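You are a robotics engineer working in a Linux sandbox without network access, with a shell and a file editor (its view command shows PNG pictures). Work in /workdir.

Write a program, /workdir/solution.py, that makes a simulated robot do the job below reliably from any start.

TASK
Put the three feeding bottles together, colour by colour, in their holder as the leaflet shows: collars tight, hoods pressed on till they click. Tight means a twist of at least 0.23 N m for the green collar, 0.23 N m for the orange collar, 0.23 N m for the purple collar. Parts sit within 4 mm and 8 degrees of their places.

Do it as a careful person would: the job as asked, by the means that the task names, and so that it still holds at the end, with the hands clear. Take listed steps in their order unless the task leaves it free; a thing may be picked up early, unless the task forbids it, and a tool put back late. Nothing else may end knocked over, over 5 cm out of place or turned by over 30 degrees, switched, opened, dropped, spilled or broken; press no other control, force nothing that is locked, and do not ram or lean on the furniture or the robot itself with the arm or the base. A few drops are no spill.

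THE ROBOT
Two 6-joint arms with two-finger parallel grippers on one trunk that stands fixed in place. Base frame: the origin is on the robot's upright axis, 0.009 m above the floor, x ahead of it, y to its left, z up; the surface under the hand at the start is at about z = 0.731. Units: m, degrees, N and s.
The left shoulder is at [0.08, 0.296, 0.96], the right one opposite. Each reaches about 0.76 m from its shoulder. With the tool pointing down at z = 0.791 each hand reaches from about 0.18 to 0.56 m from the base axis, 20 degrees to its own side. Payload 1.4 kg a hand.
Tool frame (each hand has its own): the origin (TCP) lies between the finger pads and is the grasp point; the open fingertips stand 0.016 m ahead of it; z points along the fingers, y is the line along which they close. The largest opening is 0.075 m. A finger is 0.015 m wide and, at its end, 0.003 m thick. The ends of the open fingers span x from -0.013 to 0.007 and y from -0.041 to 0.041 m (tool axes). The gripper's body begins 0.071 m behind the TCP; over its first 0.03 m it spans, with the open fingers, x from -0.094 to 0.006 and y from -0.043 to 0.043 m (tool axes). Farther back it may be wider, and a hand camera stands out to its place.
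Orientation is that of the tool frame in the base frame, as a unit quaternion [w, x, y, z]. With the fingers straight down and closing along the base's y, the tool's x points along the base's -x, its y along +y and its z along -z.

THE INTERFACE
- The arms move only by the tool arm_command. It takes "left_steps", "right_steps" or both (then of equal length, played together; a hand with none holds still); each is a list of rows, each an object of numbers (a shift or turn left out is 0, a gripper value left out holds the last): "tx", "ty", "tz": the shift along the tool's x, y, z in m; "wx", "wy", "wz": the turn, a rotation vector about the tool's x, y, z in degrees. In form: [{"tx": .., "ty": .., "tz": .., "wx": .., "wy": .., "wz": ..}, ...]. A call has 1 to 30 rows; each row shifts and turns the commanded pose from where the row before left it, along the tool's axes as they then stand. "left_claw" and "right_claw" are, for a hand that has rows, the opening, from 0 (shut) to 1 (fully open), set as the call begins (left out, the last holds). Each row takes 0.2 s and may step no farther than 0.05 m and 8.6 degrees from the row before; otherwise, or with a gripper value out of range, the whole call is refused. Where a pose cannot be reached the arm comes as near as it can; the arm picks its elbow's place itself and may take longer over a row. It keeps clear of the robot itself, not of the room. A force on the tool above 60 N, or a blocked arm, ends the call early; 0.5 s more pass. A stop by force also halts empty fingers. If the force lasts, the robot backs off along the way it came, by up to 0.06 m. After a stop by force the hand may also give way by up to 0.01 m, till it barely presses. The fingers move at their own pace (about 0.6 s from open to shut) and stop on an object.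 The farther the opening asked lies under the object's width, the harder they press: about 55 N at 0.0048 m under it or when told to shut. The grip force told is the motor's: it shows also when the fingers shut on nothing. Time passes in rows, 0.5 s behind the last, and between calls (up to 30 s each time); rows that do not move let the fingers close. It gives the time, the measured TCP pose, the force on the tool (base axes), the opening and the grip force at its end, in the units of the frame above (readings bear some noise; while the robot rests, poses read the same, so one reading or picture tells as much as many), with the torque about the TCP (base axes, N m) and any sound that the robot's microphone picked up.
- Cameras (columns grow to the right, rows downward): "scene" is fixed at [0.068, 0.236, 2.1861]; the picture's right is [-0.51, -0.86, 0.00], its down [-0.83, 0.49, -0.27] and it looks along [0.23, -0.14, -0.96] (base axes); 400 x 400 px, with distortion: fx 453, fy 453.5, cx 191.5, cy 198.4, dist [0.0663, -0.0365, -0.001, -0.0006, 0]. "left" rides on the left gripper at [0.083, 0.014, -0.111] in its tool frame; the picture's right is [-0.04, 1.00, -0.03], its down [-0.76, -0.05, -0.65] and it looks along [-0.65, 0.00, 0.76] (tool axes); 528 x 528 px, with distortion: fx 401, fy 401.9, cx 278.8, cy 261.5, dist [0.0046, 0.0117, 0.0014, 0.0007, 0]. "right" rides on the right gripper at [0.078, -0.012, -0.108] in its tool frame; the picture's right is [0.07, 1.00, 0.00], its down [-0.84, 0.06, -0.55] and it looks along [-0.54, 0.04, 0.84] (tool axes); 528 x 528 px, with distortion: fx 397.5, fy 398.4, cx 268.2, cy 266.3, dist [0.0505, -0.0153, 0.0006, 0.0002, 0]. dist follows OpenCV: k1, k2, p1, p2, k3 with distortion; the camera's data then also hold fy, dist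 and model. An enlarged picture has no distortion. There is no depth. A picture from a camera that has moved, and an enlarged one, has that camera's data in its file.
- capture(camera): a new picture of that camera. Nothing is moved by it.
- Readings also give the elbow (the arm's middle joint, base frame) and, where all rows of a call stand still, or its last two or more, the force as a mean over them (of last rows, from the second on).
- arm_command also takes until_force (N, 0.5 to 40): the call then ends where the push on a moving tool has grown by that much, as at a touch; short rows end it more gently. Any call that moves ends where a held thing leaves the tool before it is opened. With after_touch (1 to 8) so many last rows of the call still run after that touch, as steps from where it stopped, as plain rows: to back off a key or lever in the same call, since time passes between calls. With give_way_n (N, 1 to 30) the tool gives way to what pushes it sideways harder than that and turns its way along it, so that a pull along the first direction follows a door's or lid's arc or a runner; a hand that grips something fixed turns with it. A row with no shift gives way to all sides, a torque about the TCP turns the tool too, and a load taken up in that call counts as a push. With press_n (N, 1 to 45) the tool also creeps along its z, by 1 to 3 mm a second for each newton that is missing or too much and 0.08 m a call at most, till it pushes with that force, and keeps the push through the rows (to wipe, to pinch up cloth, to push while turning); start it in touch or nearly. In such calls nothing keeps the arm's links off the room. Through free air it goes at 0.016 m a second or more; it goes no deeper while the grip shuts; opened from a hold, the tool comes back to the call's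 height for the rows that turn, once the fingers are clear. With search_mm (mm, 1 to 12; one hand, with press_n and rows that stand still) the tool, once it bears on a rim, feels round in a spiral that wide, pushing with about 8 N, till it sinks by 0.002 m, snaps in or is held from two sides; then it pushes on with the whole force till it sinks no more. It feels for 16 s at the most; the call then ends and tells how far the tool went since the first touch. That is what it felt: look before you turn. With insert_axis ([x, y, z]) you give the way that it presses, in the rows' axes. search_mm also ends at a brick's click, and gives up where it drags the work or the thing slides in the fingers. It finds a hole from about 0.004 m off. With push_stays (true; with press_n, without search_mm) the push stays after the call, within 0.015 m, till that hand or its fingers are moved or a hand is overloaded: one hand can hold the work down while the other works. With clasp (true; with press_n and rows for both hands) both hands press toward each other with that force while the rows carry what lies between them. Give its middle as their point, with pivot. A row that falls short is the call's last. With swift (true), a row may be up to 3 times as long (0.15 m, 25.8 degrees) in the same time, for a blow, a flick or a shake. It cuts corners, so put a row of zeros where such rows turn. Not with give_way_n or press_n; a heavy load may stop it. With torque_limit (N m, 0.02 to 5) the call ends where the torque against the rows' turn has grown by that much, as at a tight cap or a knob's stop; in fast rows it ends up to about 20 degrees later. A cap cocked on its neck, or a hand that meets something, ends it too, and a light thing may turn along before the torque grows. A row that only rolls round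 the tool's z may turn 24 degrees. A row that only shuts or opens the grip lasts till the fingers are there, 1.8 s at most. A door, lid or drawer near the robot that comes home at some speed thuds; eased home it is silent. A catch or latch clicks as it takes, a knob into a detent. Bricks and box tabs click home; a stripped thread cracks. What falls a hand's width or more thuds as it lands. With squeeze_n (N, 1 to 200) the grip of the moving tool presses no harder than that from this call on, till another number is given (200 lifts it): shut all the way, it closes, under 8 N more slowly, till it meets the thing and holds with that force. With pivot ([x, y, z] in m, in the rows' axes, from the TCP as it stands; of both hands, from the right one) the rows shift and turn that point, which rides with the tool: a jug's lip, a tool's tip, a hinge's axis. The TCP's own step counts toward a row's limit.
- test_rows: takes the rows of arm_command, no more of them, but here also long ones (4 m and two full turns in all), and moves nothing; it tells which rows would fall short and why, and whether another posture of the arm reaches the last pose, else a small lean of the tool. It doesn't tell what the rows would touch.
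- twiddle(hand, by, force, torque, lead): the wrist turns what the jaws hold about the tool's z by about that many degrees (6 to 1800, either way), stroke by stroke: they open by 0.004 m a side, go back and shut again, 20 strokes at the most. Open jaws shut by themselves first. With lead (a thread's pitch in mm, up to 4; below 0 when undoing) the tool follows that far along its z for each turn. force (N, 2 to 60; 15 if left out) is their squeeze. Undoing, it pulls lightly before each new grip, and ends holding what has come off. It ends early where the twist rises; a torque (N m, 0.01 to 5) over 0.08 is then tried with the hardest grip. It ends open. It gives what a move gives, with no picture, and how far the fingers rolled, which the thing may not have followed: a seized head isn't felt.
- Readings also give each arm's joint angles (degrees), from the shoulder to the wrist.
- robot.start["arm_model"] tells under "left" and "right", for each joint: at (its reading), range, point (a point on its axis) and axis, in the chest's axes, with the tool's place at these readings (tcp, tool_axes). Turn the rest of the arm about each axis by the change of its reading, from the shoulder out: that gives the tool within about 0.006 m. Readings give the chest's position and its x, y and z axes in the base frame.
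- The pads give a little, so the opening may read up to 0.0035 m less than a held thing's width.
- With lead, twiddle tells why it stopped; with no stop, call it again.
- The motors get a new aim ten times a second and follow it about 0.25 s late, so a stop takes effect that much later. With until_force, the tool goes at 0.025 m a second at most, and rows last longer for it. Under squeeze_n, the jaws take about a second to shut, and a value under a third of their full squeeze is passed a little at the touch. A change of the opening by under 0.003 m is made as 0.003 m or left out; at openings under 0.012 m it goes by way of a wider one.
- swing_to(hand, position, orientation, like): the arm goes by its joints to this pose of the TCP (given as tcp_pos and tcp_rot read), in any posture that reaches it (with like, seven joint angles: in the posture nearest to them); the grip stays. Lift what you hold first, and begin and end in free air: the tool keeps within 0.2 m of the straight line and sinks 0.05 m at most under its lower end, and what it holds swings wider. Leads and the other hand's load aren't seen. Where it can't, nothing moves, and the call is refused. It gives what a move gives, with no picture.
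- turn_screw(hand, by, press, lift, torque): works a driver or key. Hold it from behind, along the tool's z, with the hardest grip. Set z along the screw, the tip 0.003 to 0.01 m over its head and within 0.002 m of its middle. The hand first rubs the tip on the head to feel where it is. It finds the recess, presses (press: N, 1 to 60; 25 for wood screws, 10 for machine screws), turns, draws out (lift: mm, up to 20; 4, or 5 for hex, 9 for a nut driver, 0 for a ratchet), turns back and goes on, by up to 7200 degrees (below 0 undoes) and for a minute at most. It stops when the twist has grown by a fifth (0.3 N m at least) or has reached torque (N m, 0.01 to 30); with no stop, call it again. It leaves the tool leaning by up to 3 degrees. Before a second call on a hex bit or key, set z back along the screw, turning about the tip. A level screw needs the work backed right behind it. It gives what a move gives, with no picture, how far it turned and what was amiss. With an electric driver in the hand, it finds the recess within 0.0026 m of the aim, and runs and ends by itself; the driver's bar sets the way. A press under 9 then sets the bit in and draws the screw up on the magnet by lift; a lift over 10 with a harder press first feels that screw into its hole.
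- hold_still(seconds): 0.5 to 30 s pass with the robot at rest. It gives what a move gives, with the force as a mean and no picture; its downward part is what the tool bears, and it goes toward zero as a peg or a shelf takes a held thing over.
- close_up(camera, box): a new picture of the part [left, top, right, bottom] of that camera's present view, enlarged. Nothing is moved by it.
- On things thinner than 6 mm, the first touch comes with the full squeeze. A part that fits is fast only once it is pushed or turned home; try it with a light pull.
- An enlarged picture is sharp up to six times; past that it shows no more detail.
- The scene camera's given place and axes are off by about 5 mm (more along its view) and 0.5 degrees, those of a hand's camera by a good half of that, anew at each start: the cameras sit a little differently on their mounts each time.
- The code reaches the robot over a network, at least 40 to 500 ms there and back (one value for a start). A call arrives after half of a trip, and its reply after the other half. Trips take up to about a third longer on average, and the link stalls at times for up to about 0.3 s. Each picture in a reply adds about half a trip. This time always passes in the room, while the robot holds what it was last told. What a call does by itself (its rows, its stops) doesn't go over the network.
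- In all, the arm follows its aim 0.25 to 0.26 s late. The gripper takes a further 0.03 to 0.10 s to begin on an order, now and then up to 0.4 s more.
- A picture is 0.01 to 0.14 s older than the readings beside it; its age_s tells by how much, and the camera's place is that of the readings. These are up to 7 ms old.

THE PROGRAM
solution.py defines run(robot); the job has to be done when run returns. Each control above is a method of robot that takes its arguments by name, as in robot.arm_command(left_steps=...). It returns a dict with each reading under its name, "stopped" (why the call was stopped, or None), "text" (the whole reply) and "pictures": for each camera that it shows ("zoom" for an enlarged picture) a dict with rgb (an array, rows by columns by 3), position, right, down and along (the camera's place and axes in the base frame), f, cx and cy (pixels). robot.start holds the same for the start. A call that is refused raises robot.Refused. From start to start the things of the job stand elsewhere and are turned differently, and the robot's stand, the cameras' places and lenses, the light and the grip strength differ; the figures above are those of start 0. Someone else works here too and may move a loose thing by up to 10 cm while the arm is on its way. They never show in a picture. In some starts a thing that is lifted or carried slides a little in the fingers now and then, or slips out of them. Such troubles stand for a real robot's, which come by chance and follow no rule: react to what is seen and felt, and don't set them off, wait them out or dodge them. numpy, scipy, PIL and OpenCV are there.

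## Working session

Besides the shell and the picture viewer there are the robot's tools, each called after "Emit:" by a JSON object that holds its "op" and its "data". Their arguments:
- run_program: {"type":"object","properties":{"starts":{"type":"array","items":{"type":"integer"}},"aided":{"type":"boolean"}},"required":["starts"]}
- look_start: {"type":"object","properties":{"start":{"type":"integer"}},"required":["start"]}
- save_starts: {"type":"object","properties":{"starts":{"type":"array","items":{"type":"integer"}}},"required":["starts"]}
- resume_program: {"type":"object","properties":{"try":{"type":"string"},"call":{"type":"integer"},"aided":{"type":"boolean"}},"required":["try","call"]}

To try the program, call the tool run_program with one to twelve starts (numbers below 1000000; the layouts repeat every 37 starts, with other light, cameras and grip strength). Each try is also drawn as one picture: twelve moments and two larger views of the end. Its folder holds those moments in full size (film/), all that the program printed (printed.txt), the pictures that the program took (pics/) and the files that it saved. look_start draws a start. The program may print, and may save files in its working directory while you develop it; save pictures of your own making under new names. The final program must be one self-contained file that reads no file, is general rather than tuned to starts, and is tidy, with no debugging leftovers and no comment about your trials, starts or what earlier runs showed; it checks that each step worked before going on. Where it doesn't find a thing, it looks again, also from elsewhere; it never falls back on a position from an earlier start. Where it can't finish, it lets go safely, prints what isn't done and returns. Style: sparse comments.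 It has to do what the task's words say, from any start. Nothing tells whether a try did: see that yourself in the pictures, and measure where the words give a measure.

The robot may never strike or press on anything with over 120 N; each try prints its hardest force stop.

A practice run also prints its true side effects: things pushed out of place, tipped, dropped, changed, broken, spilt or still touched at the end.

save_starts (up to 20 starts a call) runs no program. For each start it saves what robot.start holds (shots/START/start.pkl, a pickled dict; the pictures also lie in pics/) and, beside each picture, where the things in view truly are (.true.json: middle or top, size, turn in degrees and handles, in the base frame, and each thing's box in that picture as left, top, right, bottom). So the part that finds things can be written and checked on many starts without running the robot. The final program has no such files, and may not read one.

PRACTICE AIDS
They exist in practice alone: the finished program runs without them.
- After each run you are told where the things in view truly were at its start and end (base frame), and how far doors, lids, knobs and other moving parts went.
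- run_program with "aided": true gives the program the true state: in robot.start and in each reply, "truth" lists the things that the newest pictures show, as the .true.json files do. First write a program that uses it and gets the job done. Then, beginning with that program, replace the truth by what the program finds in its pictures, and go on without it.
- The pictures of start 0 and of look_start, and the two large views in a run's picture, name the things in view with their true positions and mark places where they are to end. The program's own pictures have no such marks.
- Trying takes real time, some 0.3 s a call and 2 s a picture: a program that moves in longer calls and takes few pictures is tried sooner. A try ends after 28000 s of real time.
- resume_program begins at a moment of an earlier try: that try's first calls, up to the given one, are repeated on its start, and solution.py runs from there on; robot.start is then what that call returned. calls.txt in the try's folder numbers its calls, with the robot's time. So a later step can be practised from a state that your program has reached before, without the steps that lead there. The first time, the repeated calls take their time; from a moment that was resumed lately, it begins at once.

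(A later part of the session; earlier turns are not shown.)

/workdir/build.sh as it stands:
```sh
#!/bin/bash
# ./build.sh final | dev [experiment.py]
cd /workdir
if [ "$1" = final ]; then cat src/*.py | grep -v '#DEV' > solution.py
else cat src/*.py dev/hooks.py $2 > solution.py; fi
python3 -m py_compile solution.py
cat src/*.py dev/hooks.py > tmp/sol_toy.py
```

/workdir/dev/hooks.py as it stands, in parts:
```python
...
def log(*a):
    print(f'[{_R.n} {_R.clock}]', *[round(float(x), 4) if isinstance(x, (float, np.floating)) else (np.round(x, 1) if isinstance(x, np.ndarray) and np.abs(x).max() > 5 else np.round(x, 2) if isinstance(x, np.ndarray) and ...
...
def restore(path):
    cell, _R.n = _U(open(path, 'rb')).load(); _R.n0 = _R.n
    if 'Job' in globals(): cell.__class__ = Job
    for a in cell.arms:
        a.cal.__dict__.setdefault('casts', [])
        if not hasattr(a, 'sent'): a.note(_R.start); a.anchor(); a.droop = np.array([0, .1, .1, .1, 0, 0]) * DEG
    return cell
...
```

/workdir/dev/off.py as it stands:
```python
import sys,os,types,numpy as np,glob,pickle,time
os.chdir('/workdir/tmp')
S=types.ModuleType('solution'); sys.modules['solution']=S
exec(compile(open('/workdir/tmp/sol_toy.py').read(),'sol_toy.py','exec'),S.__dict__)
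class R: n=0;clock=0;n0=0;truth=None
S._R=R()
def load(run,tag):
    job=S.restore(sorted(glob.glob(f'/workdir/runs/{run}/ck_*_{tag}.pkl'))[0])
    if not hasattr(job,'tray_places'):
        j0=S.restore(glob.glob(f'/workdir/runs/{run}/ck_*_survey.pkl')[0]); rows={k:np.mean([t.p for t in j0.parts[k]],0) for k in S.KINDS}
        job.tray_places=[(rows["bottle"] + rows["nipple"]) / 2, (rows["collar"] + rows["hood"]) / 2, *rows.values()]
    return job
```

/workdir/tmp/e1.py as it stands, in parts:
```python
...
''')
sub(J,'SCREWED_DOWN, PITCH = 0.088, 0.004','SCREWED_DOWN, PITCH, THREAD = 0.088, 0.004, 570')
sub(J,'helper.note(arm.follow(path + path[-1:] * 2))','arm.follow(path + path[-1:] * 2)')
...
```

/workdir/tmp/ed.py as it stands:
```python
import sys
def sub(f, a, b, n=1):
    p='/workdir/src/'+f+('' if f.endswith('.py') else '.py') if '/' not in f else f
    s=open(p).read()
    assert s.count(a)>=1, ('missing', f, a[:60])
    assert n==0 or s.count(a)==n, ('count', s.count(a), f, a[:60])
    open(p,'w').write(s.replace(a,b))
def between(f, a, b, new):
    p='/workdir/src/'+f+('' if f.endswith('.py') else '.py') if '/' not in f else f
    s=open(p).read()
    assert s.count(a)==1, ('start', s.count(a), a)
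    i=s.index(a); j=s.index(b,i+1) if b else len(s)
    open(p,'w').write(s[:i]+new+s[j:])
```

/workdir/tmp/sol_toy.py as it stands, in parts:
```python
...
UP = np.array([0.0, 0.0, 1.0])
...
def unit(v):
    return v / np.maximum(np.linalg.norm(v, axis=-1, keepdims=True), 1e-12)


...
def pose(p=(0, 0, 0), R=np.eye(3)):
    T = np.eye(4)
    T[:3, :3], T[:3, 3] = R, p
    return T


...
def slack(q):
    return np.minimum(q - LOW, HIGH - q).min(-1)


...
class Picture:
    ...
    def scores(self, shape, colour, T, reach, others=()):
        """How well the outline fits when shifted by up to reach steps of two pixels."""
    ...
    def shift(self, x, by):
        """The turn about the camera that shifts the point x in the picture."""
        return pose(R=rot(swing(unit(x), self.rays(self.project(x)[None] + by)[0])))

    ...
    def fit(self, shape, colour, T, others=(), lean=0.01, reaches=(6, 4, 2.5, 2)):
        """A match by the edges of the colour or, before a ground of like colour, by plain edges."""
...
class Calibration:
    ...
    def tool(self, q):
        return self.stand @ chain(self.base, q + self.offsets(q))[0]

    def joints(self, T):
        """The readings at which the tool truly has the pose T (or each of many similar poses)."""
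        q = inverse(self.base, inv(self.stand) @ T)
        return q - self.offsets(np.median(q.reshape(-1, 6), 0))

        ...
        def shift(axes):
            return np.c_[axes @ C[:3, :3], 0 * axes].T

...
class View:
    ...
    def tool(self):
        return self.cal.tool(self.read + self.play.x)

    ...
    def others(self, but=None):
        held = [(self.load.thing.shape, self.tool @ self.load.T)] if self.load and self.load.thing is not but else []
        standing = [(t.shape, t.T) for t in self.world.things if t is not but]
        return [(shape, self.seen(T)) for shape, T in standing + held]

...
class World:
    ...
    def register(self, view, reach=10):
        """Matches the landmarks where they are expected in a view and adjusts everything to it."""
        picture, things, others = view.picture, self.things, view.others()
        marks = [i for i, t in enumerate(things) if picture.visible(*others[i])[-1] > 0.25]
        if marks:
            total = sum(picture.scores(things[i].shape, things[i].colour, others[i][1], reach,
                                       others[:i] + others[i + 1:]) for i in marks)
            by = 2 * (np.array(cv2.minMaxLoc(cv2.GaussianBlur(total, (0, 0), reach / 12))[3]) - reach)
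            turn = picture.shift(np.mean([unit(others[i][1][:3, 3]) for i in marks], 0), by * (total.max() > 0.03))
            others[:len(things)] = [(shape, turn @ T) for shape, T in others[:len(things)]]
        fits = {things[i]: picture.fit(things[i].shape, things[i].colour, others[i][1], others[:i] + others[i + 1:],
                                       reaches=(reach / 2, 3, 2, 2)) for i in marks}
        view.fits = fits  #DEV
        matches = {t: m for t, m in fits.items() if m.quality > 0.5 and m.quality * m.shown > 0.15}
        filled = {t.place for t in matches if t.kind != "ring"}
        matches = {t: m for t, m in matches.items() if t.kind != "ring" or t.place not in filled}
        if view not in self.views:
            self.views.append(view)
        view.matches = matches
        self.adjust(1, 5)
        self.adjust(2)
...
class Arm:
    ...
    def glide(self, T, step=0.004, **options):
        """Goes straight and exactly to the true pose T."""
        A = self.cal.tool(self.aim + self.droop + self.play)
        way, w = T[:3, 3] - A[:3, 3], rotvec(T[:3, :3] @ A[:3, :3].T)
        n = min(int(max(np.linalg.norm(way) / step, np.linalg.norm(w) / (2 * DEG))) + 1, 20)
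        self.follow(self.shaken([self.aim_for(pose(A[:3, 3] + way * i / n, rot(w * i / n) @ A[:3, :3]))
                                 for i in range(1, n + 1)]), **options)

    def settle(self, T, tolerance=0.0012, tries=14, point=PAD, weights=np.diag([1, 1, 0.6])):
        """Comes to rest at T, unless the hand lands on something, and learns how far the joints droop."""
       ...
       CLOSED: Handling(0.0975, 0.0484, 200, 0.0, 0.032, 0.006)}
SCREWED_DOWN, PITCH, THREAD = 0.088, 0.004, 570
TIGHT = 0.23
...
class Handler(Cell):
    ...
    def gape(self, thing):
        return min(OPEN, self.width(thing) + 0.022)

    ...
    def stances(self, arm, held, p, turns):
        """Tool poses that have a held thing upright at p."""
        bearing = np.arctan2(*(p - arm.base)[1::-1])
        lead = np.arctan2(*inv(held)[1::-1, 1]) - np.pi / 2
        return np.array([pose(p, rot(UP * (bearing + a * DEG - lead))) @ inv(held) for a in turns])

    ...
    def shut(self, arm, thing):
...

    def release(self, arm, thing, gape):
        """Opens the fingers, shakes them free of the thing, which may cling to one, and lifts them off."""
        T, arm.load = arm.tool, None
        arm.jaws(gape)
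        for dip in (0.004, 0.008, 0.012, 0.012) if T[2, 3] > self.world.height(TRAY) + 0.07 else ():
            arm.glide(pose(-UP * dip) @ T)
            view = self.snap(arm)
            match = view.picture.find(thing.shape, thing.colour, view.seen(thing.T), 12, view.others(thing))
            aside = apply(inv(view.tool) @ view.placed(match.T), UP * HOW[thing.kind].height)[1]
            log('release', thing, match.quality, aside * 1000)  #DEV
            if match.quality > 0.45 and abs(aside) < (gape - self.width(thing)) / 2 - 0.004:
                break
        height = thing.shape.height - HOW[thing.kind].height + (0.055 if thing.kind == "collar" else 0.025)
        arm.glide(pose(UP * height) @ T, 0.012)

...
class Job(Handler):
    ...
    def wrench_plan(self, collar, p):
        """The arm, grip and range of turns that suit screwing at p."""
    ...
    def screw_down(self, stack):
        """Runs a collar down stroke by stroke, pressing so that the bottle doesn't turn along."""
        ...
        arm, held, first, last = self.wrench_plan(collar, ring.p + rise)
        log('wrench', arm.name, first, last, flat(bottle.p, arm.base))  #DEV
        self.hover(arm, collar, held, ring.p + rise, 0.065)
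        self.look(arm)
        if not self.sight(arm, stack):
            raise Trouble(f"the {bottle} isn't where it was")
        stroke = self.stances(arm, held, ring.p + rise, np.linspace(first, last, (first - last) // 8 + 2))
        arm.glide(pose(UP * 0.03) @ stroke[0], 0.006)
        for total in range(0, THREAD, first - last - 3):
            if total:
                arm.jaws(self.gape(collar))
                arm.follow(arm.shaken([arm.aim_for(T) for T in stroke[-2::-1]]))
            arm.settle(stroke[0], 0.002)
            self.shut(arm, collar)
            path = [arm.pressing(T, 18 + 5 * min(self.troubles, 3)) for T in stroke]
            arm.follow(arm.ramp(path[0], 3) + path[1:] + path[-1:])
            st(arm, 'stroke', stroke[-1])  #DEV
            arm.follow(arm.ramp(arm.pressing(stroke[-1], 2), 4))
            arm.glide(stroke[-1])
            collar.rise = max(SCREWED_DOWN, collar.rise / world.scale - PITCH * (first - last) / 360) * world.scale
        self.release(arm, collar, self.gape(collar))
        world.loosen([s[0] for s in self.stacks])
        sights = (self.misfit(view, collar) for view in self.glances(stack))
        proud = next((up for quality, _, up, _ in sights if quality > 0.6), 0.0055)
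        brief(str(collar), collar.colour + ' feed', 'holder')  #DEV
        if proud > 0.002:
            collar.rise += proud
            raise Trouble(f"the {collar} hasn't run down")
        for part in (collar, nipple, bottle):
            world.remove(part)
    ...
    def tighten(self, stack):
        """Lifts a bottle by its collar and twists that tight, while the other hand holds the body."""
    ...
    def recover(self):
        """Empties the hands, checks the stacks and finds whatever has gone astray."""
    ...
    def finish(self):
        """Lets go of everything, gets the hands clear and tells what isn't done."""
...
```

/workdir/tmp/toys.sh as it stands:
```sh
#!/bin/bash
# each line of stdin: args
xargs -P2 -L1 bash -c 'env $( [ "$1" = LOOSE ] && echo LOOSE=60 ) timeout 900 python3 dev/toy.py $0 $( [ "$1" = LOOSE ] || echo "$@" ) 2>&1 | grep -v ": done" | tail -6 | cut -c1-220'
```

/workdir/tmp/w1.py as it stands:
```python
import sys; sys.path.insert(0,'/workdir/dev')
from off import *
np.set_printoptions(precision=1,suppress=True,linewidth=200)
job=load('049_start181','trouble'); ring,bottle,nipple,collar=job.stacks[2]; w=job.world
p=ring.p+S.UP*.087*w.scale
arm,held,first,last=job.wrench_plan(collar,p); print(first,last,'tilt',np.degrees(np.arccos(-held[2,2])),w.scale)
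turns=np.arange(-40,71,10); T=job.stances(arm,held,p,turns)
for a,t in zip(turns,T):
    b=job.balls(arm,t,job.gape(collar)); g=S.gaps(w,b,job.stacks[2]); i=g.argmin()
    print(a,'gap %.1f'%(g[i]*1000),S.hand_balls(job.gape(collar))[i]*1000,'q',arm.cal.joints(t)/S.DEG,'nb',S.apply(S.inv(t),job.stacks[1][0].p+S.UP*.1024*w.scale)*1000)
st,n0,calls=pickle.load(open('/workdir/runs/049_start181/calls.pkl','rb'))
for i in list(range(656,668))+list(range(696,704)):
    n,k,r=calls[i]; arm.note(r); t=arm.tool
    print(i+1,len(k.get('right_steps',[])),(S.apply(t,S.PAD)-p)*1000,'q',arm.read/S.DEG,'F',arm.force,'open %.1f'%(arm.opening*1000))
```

```bash
cd /workdir; sed -i "s|job=load('049_start181','trouble')|job=S.restore('/workdir/runs/049_start181/ck_670_trouble.pkl')|" tmp/w1.py; python3 tmp/w1.py
```

```text
60 -25 tilt 35.0 0.9293077267293188
-40 gap -6.3 [  0.   42.  -36.    8.5] q [ 33.   45.4  73.5  35.8 -24.  -42.5] nb [16.8 67.4 -9.1]
-30 gap -0.1 [  0.   42.  -36.    8.5] q [ 32.   43.   78.3  29.6 -18.8 -32.1] nb [ 6.9 70.4 -2.1]
-20 gap 3.8 [-15.   39.  -18.    5.5] q [ 30.8  41.3  81.7  25.1 -13.  -22.2] nb [-3.3 71.4  5. ]
-10 gap 3.1 [-33.   39.  -18.    5.5] q [ 29.5  40.4  83.7  22.5  -6.7 -12.7] nb [-13.4  70.1  12.1]
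0 gap 2.7 [-33.   39.  -18.    5.5] q [28.1 40.1 84.4 21.6 -0.3 -3.3] nb [-23.2  66.7  18.9]
10 gap 4.9 [-33.   39.  -18.    5.5] q [26.7 40.4 83.7 22.4  6.2  6.1] nb [-32.4  61.3  25.4]
20 gap 9.3 [-33.   39.  -18.    5.5] q [25.4 41.4 81.8 25.  12.5 15.6] nb [-40.7  54.1  31.1]
30 gap 15.1 [-33.   39.  -18.    5.5] q [24.2 43.1 78.4 29.3 18.4 25.6] nb [-47.8  45.2  36.1]
40 gap 21.8 [-33.   39.  -18.    5.5] q [23.2 45.5 73.6 35.5 23.6 36. ] nb [-53.5  34.9  40.1]
50 gap 28.8 [-33.   39.  -18.    5.5] q [22.4 48.9 66.9 43.7 28.  47.1] nb [-57.7  23.5  43.1]
60 gap 35.9 [-33.   39.  -18.    5.5] q [21.8 53.5 58.  53.9 31.4 58.8] nb [-60.2  11.5  44.8]
70 gap 41.8 [-33.  -39.  -18.    5.5] q [21.4 59.8 45.7 66.5 33.7 71. ] nb [-60.9  -0.9  45.4]
657 21 [0.4 0.4 8.9] q [22.  53.5 58.1 53.6 31.3 58.7] F [ 0.3  0.9 -0.4] open 67.3
658 2 [0.2 0.7 8.9] q [22.  53.4 58.3 53.5 31.3 58.5] F [2.  0.6 0.4] open 45.0
659 15 [-2.2 -1.5  3.8] q [ 31.2  42.3  81.   26.5 -14.5 -25.1] F [-3.3 -1.2 15.3] open 45.0
660 4 [ 0.2 -0.5  7.5] q [ 31.3  42.1  80.7  26.3 -15.  -26. ] F [-0.8 -1.   3.7] open 45.0
661 13 [-0.  -0.5  9. ] q [ 31.4  42.1  80.2  27.1 -15.7 -26.8] F [-0.2 -0.8 -0.2] open 45.0
662 2 [ 0.2 -0.7  9. ] q [ 31.4  42.3  79.9  27.4 -15.6 -26.9] F [-0.5  1.  -0.2] open 67.0
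663 21 [ 6.2  7.3 26.7] q [22.  51.9 57.9 52.5 32.9 58.6] F [0.5 0.7 4.2] open 67.0
664 11 [ 5.2  6.8 26. ] q [21.9 52.2 57.4 53.2 33.  58.3] F [ 1.4 -0.2  3.7] open 67.0
665 12 [ 3.8  6.9 25.5] q [21.9 52.  58.  52.9 33.1 58.4] F [-2.1 -0.3  4.6] open 67.0
666 11 [ 4.3  6.1 25.3] q [21.9 52.1 57.8 53.1 33.  58.5] F [-0.3 -0.5  4.2] open 67.0
667 11 [ 3.8  6.4 25.4] q [21.9 51.9 58.1 52.9 33.1 58.8] F [-3.5 -1.2  3.4] open 67.0
668 3 [ 3.5  8.  26.9] q [22.  51.8 58.2 52.7 33.3 58.5] F [-0.5 -0.4  1.5] open 67.0
697 2 [-0.2 -1.2  7. ] q [21.9 53.5 58.5 53.4 31.2 58.5] F [-1.3  0.6  0.1] open 45.1
698 15 [-4.2 -1.6  0.6] q [ 31.2  42.5  81.2  26.5 -14.1 -25.7] F [-3.3 -0.6 19.3] open 45.1
699 4 [-0.8  0.2  5.4] q [ 31.2  42.3  80.6  26.5 -14.6 -26.6] F [-0.3 -0.8  2.6] open 45.1
700 13 [-0.4 -1.   9.5] q [ 31.3  41.9  80.5  26.9 -15.5 -27. ] F [ 0.   0.5 -1.2] open 45.1
701 2 [-0.2 -1.3  9.3] q [ 31.3  42.   80.3  27.2 -15.4 -27. ] F [-1.  -0.3 -0.5] open 67.2
702 21 [ 6.3  7.1 26. ] q [21.9 52.  57.9 52.4 32.8 58.1] F [-0.1  0.5  2.1] open 67.2
703 11 [ 5.4  6.1 25.4] q [21.8 52.4 57.1 53.4 33.  58.5] F [-0.9 -0.1  2.1] open 67.3
704 12 [ 3.8  6.3 24.7] q [21.9 52.2 57.6 53.3 32.8 58.2] F [-0.5  0.   2.2] open 67.2
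```

```bash
cd /workdir; cat > tmp/w2.py <<'EOF'
import sys; sys.path.insert(0,'/workdir/dev')
from off import *
np.set_printoptions(precision=0,suppress=True,linewidth=200)
for run in sorted(glob.glob('/workdir/runs/04[69]_*')):
    job=load(run.split('/')[-1],'s4'); w=job.world
    for ring,bottle,nipple,collar in job.stacks:
        p=ring.p+S.UP*.087*w.scale
        arm,held,first,last=job.wrench_plan(collar,p)
        A,B=job.stances(arm,held,p,[first,last]); qa,qb=arm.cal.joints(S.pose(S.UP*.035)@A),arm.cal.joints(S.pose(S.UP*.0645)@B)
        if min(S.slack(qa),S.slack(qb))<0: print(run[-12:],arm.name,first,last,round(np.degrees(np.arccos(-held[2,2]))),qa/S.DEG,qb/S.DEG)
EOF
python3 tmp/w2.py; for r in 181 130 253 257 247 184 123; do echo == $r; for k in $(seq $(./L 049_start$r | grep TROUBLE | grep -vc "collar wasnt")); do W=150 ./TR 049_start$r $k 4 0 | grep -v "settle\|hover" | tail -5; done; done
```

```text
s/046_start1 right 60 -60 15 [22. 54. 45. 72. 11. 60.] [ 22.  56.  35.  81. -15. -59.]
/046_start16 left 50 -50 15 [-24.  60.  37.  75.  11.  49.] [-24.  65.  20.  86. -12. -50.]
/046_start16 right 50 -50 30 [32. 60. 38. 61. 23. 55.] [ 40.  65.  20.  74. -25. -45.]
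s/046_start2 left 60 -60 20 [-16.  57.  39.  75.  17.  66.] [-13.  62.  22.  87. -18. -55.]
s/046_start2 left 55 -55 25 [-27.  58.  39.  71.  20.  61.] [-20.  64.  20.  84. -22. -50.]
s/046_start2 right 45 -45 30 [28. 59. 36. 63. 24. 41.] [ 35.  65.  18.  76. -20. -48.]
/046_start34 left 60 -60 20 [-32.  56.  42.  76.  17.  59.] [-28.  60.  28.  86. -18. -62.]
/046_start34 right 50 -50 25 [27. 58. 38. 73. 21. 47.] [ 32.  63.  22.  84. -19. -53.]
s/046_start4 left 50 -50 20 [-37.  59.  37.  69.  16.  50.] [-33.  65.  17.  81. -15. -49.]
s/046_start6 right 35 -35 30 [28. 58. 40. 53. 18. 27.] [ 34.  62.  24.  65. -18. -41.]
s/046_start6 right 60 -60 20 [22. 59. 35. 72. 17. 53.] [ 26.  66.  14.  86. -18. -67.]
s/046_start8 left 55 -55 20 [-37.  58.  38.  71.  16.  56.] [-34.  63.  22.  82. -17. -54.]
049_start126 left 60 -60 20 [-21.  58.  42.  73.  17.  61.] [-17.  60.  31.  82. -18. -60.]
049_start126 left 0 -35 25 [-25.  55.  50.  54.  -1.   1.] [-23.  63.  27.  73. -16. -34.]
049_start126 right 30 -30 30 [27. 62. 37. 56. 17. 31.] [ 32.  66.  22.  67. -14. -27.]
049_start130 right -10 -50 45 [ 29.  43.  74.  12.  -7. -11.] [ 35.  64.  27.  56. -35. -51.]
049_start130 right 50 -50 30 [16. 60. 37. 59. 26. 48.] [ 24.  67.  15.  73. -22. -52.]
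049_start130 right 45 -45 20 [10. 59. 36. 65. 16. 42.] [ 13.  66.  15.  79. -13. -47.]
049_start131 left 60 -60 20 [-19.  56.  43.  72.  17.  60.] [-16.  59.  31.  81. -18. -61.]
049_start181 left 45 -50 20 [-35.  58.  38.  67.  18.  46.] [-32.  67.  14.  83. -12. -49.]
049_start181 right 40 -40 20 [27. 59. 36. 70. 13. 36.] [ 29.  66.  16.  83. -13. -43.]
049_start239 left 5 -55 25 [-24.  49.  58.  49.   1.   2.] [-21.  67.  16.  85. -22. -58.]
049_start239 right 30 -30 35 [29. 60. 40. 49. 17. 28.] [ 36.  63.  27.  60. -20. -28.]
049_start240 right 35 -35 30 [17. 58. 40. 55. 17. 35.] [ 23.  62.  25.  66. -18. -33.]
049_start240 right 60 -60 20 [12. 58. 37. 72. 17. 61.] [ 15.  67.  14.  88. -18. -59.]
049_start247 left 30 -30 40 [-37.  59.  41.  43.  18.  26.] [-29.  61.  30.  51. -24. -29.]
049_start247 right 50 -50 25 [17. 59. 37. 69. 20. 48.] [ 23.  65.  17.  82. -20. -53.]
049_start247 right 60 -60 20 [10. 56. 40. 74. 17. 58.] [ 14.  60.  27.  84. -18. -63.]
049_start253 right 55 -55 20 [21. 59. 38. 70. 18. 56.] [ 24.  64.  20.  82. -15. -54.]
049_start257 left 30 -30 25 [-25.  61.  37.  60.  14.  33.] [-22.  66.  20.  72. -12. -26.]
049_start257 right 55 -55 20 [25. 59. 38. 66. 17. 51.] [ 28.  66.  17.  80. -17. -59.]
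== 181
[178 409.5] recapture nipple 0 0
[178 409.5] view cn:0.00!1.0 cn:0.81/0.2 oh:0.87/0.6 ph:0.92/0.7 gh:0.84/0.5 pr:0.98/0.2 [0.06 0.01 0.01 0. 0.03 -0.01]
[181 413.0] recapture nipple 0 0
[181 413.0] view cn:0.00!1.0 cn:0.98/0.3 gr:0.77!0.7 gb:0.75/0.3 cn:0.88/1.0 or:0.97!0.3 ob:0.94/0.2 [-0.19 0.02 0.02 0.03 -0.11 -0.01]
[181 413.0] TROUBLE the nipple isnt where it was
== 130
[284 597.2] view cn:0.65/0.3 gr:0.51/0.4 or:0.87/0.3 cn:0.72/0.3 [0.14 -0.03 0.02 -0. -0.05 -0.01]
[286 601.6] recapture nipple 0.6614 [-0.03 -1.63 0.]
[286 601.6] view cn:0.14!1.0 [0. 0. 0. 0. 0. 0.]
[286 601.6] TROUBLE the nipple isnt where it was
[346 713.1] view cn:0.71/0.3 or:0.84/0.3 [0.06 -0.02 0.03 0.02 -0.11 0.08]
[348 717.5] recapture nipple 0.8057 [-0.452 0.421 0.]
[348 717.5] view cn:0.16!1.0 [0. 0. 0. 0. 0. 0.]
[348 717.5] TROUBLE the nipple isnt where it was
== 253
[245 543.4] view gr:0.57!0.2 cn:0.68/0.5 [0.02 -0.02 -0. 0.01 -0.01 0.]
[247 548.0] recapture nipple 0.8669 [-1.12 -0.27 0.]
[247 548.0] view cn:0.17!1.0 [0. 0. 0. 0. 0. 0.]
[247 548.0] TROUBLE the nipple isnt where it was
== 257
[180 404.1] recapture nipple 0 0
[180 404.1] view cn:0.00!1.0 cn:0.86/0.3 [0.07 0.04 0.02 0.02 0.01 0.]
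[183 407.5] recapture nipple 0 0
[183 407.5] view cn:0.00!1.0 cn:0.91/0.2 gr:0.90!0.3 gb:0.79/0.2 [-0.09 0.04 0.03 0.04 -0.01 -0.01]
[183 407.5] TROUBLE the nipple isnt where it was
== 247
[158 381.3] recapture purple bottle 0.1652 [-5.7 -8.3 0.]
[158 381.3] view cn:0.83/0.3 cn:0.85/0.4 cn:0.81/0.3 gr:0.76!0.6 gb:0.79/0.3 or:0.91!0.5 ob:0.94/0.3 pb:0.02!0.9 [0.09 0.02 -0.01 -0.02 -0.02 0.04]
[161 384.6] recapture purple bottle 0.1802 [-2.3 -16.9 0.]
[161 384.6] view gr:0.84!0.4 gb:0.86/0.2 or:0.95!0.4 ob:0.95/0.3 pr:0.72/0.2 pb:0.09!1.0 [0.19 0.02 0.01 0. 0.09 0.]
[161 384.6] TROUBLE the purple bottle isnt where it was
[318 780.1] shut 0.0250 gap 0.006 F [1.3 1. -0.5] M [0. 0.05 -0.02] open 29.2 12.2
[319 781.9] shut 0.0250 gap 0.006 F [1.3 1.1 0.7] M [-0.01 -0.02 0.03] open 27.9 10.3
[319 781.9] TROUBLE the nipple wasnt gripped right
== 184
[239 496.5] recapture green collar 0 0
[239 496.5] view gc:0.01!1.0 pc:0.86/0.2 oc:0.94/0.3 ph:0.41!0.5 oh:0.70/0.3 gh:0.86/1.5 [0.06 0.04 0.03 0.01 0.07 0.01]
[242 500.2] recapture green collar 0 0
[242 500.2] view gc:0.00!1.0 pc:0.67/0.2 oc:0.81/0.2 ph:0.71/0.3 oh:0.88/0.2 or:0.84!0.2 ob:0.96/0.3 pr:0.89!0.5 pb:0.85/0.3 gh:0.84/0.3 [0.1 0.01 0. 
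[242 500.2] TROUBLE the green collar isnt where it was
== 123
[102 181.3] shut 0.0409 gap 0.003 F [-1.1 0.6 2.8] M [0.01 -0.06 0.01] open 39.9 20.2
[103 181.3] T bottle [0.424, 0.269] z0.746 yaw-177.0 tilt0 
[104 184.3] >> arm_command stopped in row 5 (left hand): the held thing left the tool; the commanded pose is now the measured one [stopped in row 5 (l
[106 186.0] TROUBLE the orange bottle slipped out of the left hand
[265 520.1] release nipple 0.231 -0.6022
[267 523.3] release nipple 0.2513 -0.7052
[269 527.4] view oh:0.75/0.2 gh:0.84/0.3 ph:0.80/0.3 gr:0.93!0.3 gb:0.80/0.3 cn:0.20!1.0 or:0.88!0.5 ob:0.89/0.2 pr:0.84!0.3 pb:0.84/0.2 [0.02 0.02 -0
[269 527.4] misfit nipple 0.3379 1.0 [0.01 0.47 -3.35] [-0.04 1.19 0.]
[269 527.4] TROUBLE the nipple doesnt seem to sit right
```

```bash
cd /workdir/tmp; cat > e53.py <<'EOF'
from ed import *
between('c_world', "        if marks:\n            total = sum(", "        view.fits = fits  #DEV", '''
        def fitted(turn):
            moved = [(shape, turn @ T) for shape, T in others[:len(things)]] + others[len(things):]
            return {things[i]: picture.fit(things[i].shape, things[i].colour, moved[i][1], moved[:i] + moved[i + 1:],
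                                           reaches=(reach / 2, 3, 2, 2)) for i in marks}

        fits = {}
        if marks:
            total = sum(picture.scores(things[i].shape, things[i].colour, others[i][1], reach,
                                       others[:i] + others[i + 1:]) for i in marks)
            by = 2 * (np.array(cv2.minMaxLoc(cv2.GaussianBlur(total, (0, 0), reach / 12))[3]) - reach)
            if total.max() > 0.03:
                fits = fitted(picture.shift(np.mean([unit(others[i][1][:3, 3]) for i in marks], 0), by))
        if not any(m.quality > 0.5 for m in fits.values()):
            fits = fitted(np.eye(4))
''')
sub('f_job', "SCREWED_DOWN, PITCH, THREAD = 0.088, 0.004, 570", "SCREWED_DOWN, PITCH = 0.088, 0.004")
sub('f_job', "        for total in range(0, THREAD, first - last - 3):\n", "        for total in range(0, round(360 * (collar.rise / world.scale - SCREWED_DOWN) / PITCH) + 75, first - last - 3):\n")
sub('f_job', '''            arm.settle(stroke[0], 0.002)
            self.shut(arm, collar)
''', '''            arm.settle(stroke[0], 0.002)
            if arm.tool[2, 3] > stroke[0][2, 3] + 0.005:
                # A finger has ridden up on the collar.
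                log('ridden up')  #DEV
                arm.glide(pose(UP * 0.035) @ stroke[0], 0.006)
                arm.settle(stroke[0], 0.002)
            self.shut(arm, collar)
''')
sub('f_job', "        self.release(arm, collar, self.gape(collar))\n", "        self.release(arm, collar, self.gape(collar), stroke[len(stroke) // 2])\n")
sub('f_job', "def release(self, arm, thing, gape):", "def release(self, arm, thing, gape, over=None):")
sub('f_job', '''(0.055 if thing.kind == "collar" else 0.025)
        arm.glide(pose(UP * height) @ T, 0.012)''', '''(0.055 if thing.kind == "collar" else 0.025)
        arm.glide(pose(UP * height) @ (T if over is None else over), 0.012)''')
EOF
python3 e53.py; cd ..; cat > tmp/x181.py <<'EOF'
def experiment(robot):
    job = restore('/workdir/runs/049_start181/ck_670_trouble.pkl')
    job.recover()
    job.troubles = 0
    job.stacks[2][3].rise = 0.0935 * job.world.scale
    job.screw_down(job.stacks[2])
    job.tighten(job.stacks[2])
    job.finish()
EOF
./build.sh dev tmp/x181.py; printf '%s\n' 28 19 | tmp/toys.sh | grep toy; grep -n "def rewind" -A8 dev/hooks.py | cut -c1-200
```

```text
toy ['28'] OK hits 0 clock 1347 real 72 unused []
toy ['19'] OK hits 0 clock 1583 real 84 unused []
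80:def rewind(arm, run, ck, call):
81-    calls = pickle.load(open(f'/workdir/runs/{run}/calls.pkl', 'rb'))[2]
82-    D = np.eye(4)
83-    for n, k, r in calls[call:ck]:
84-        for row in k.get(arm.name + '_steps', []) * (n == 'arm_command'):
85-            v = np.array([row[c] for c in ('tx', 'ty', 'tz', 'wx', 'wy', 'wz')]); D = D @ pose(v[:3], rot(v[3:] * DEG))
86-    arm.sent = arm.sent @ inv(D); arm.aim = inverse(arm.base, arm.sent); arm.note(_R.start)
```

Emit:
{"op": "resume_program", "data": {"try": "049_start181", "call": 670, "aided": true}}

```text
start 181: the simulator could not run this start; take another
```

```bash
cd /workdir; r=$(ls runs | grep '^050'); echo $r; ./L $r | grep "settle\|TROUBLE\|stroke\|ridden\|release\|misfit\|>>" | sed 's/stroke.*/S/; s/^\[\([0-9]*\) [0-9.]*\]/\1/; s/settle //; s/\] \[.*/]/' | cut -c1-80 | tr '\n' ' ' | cut -c1-2500
```

```text
050_start181
```

```bash
cd /workdir; ./build.sh dev; ls runs/050_start181
```

```text
log.txt
printed.txt
solution.py
```

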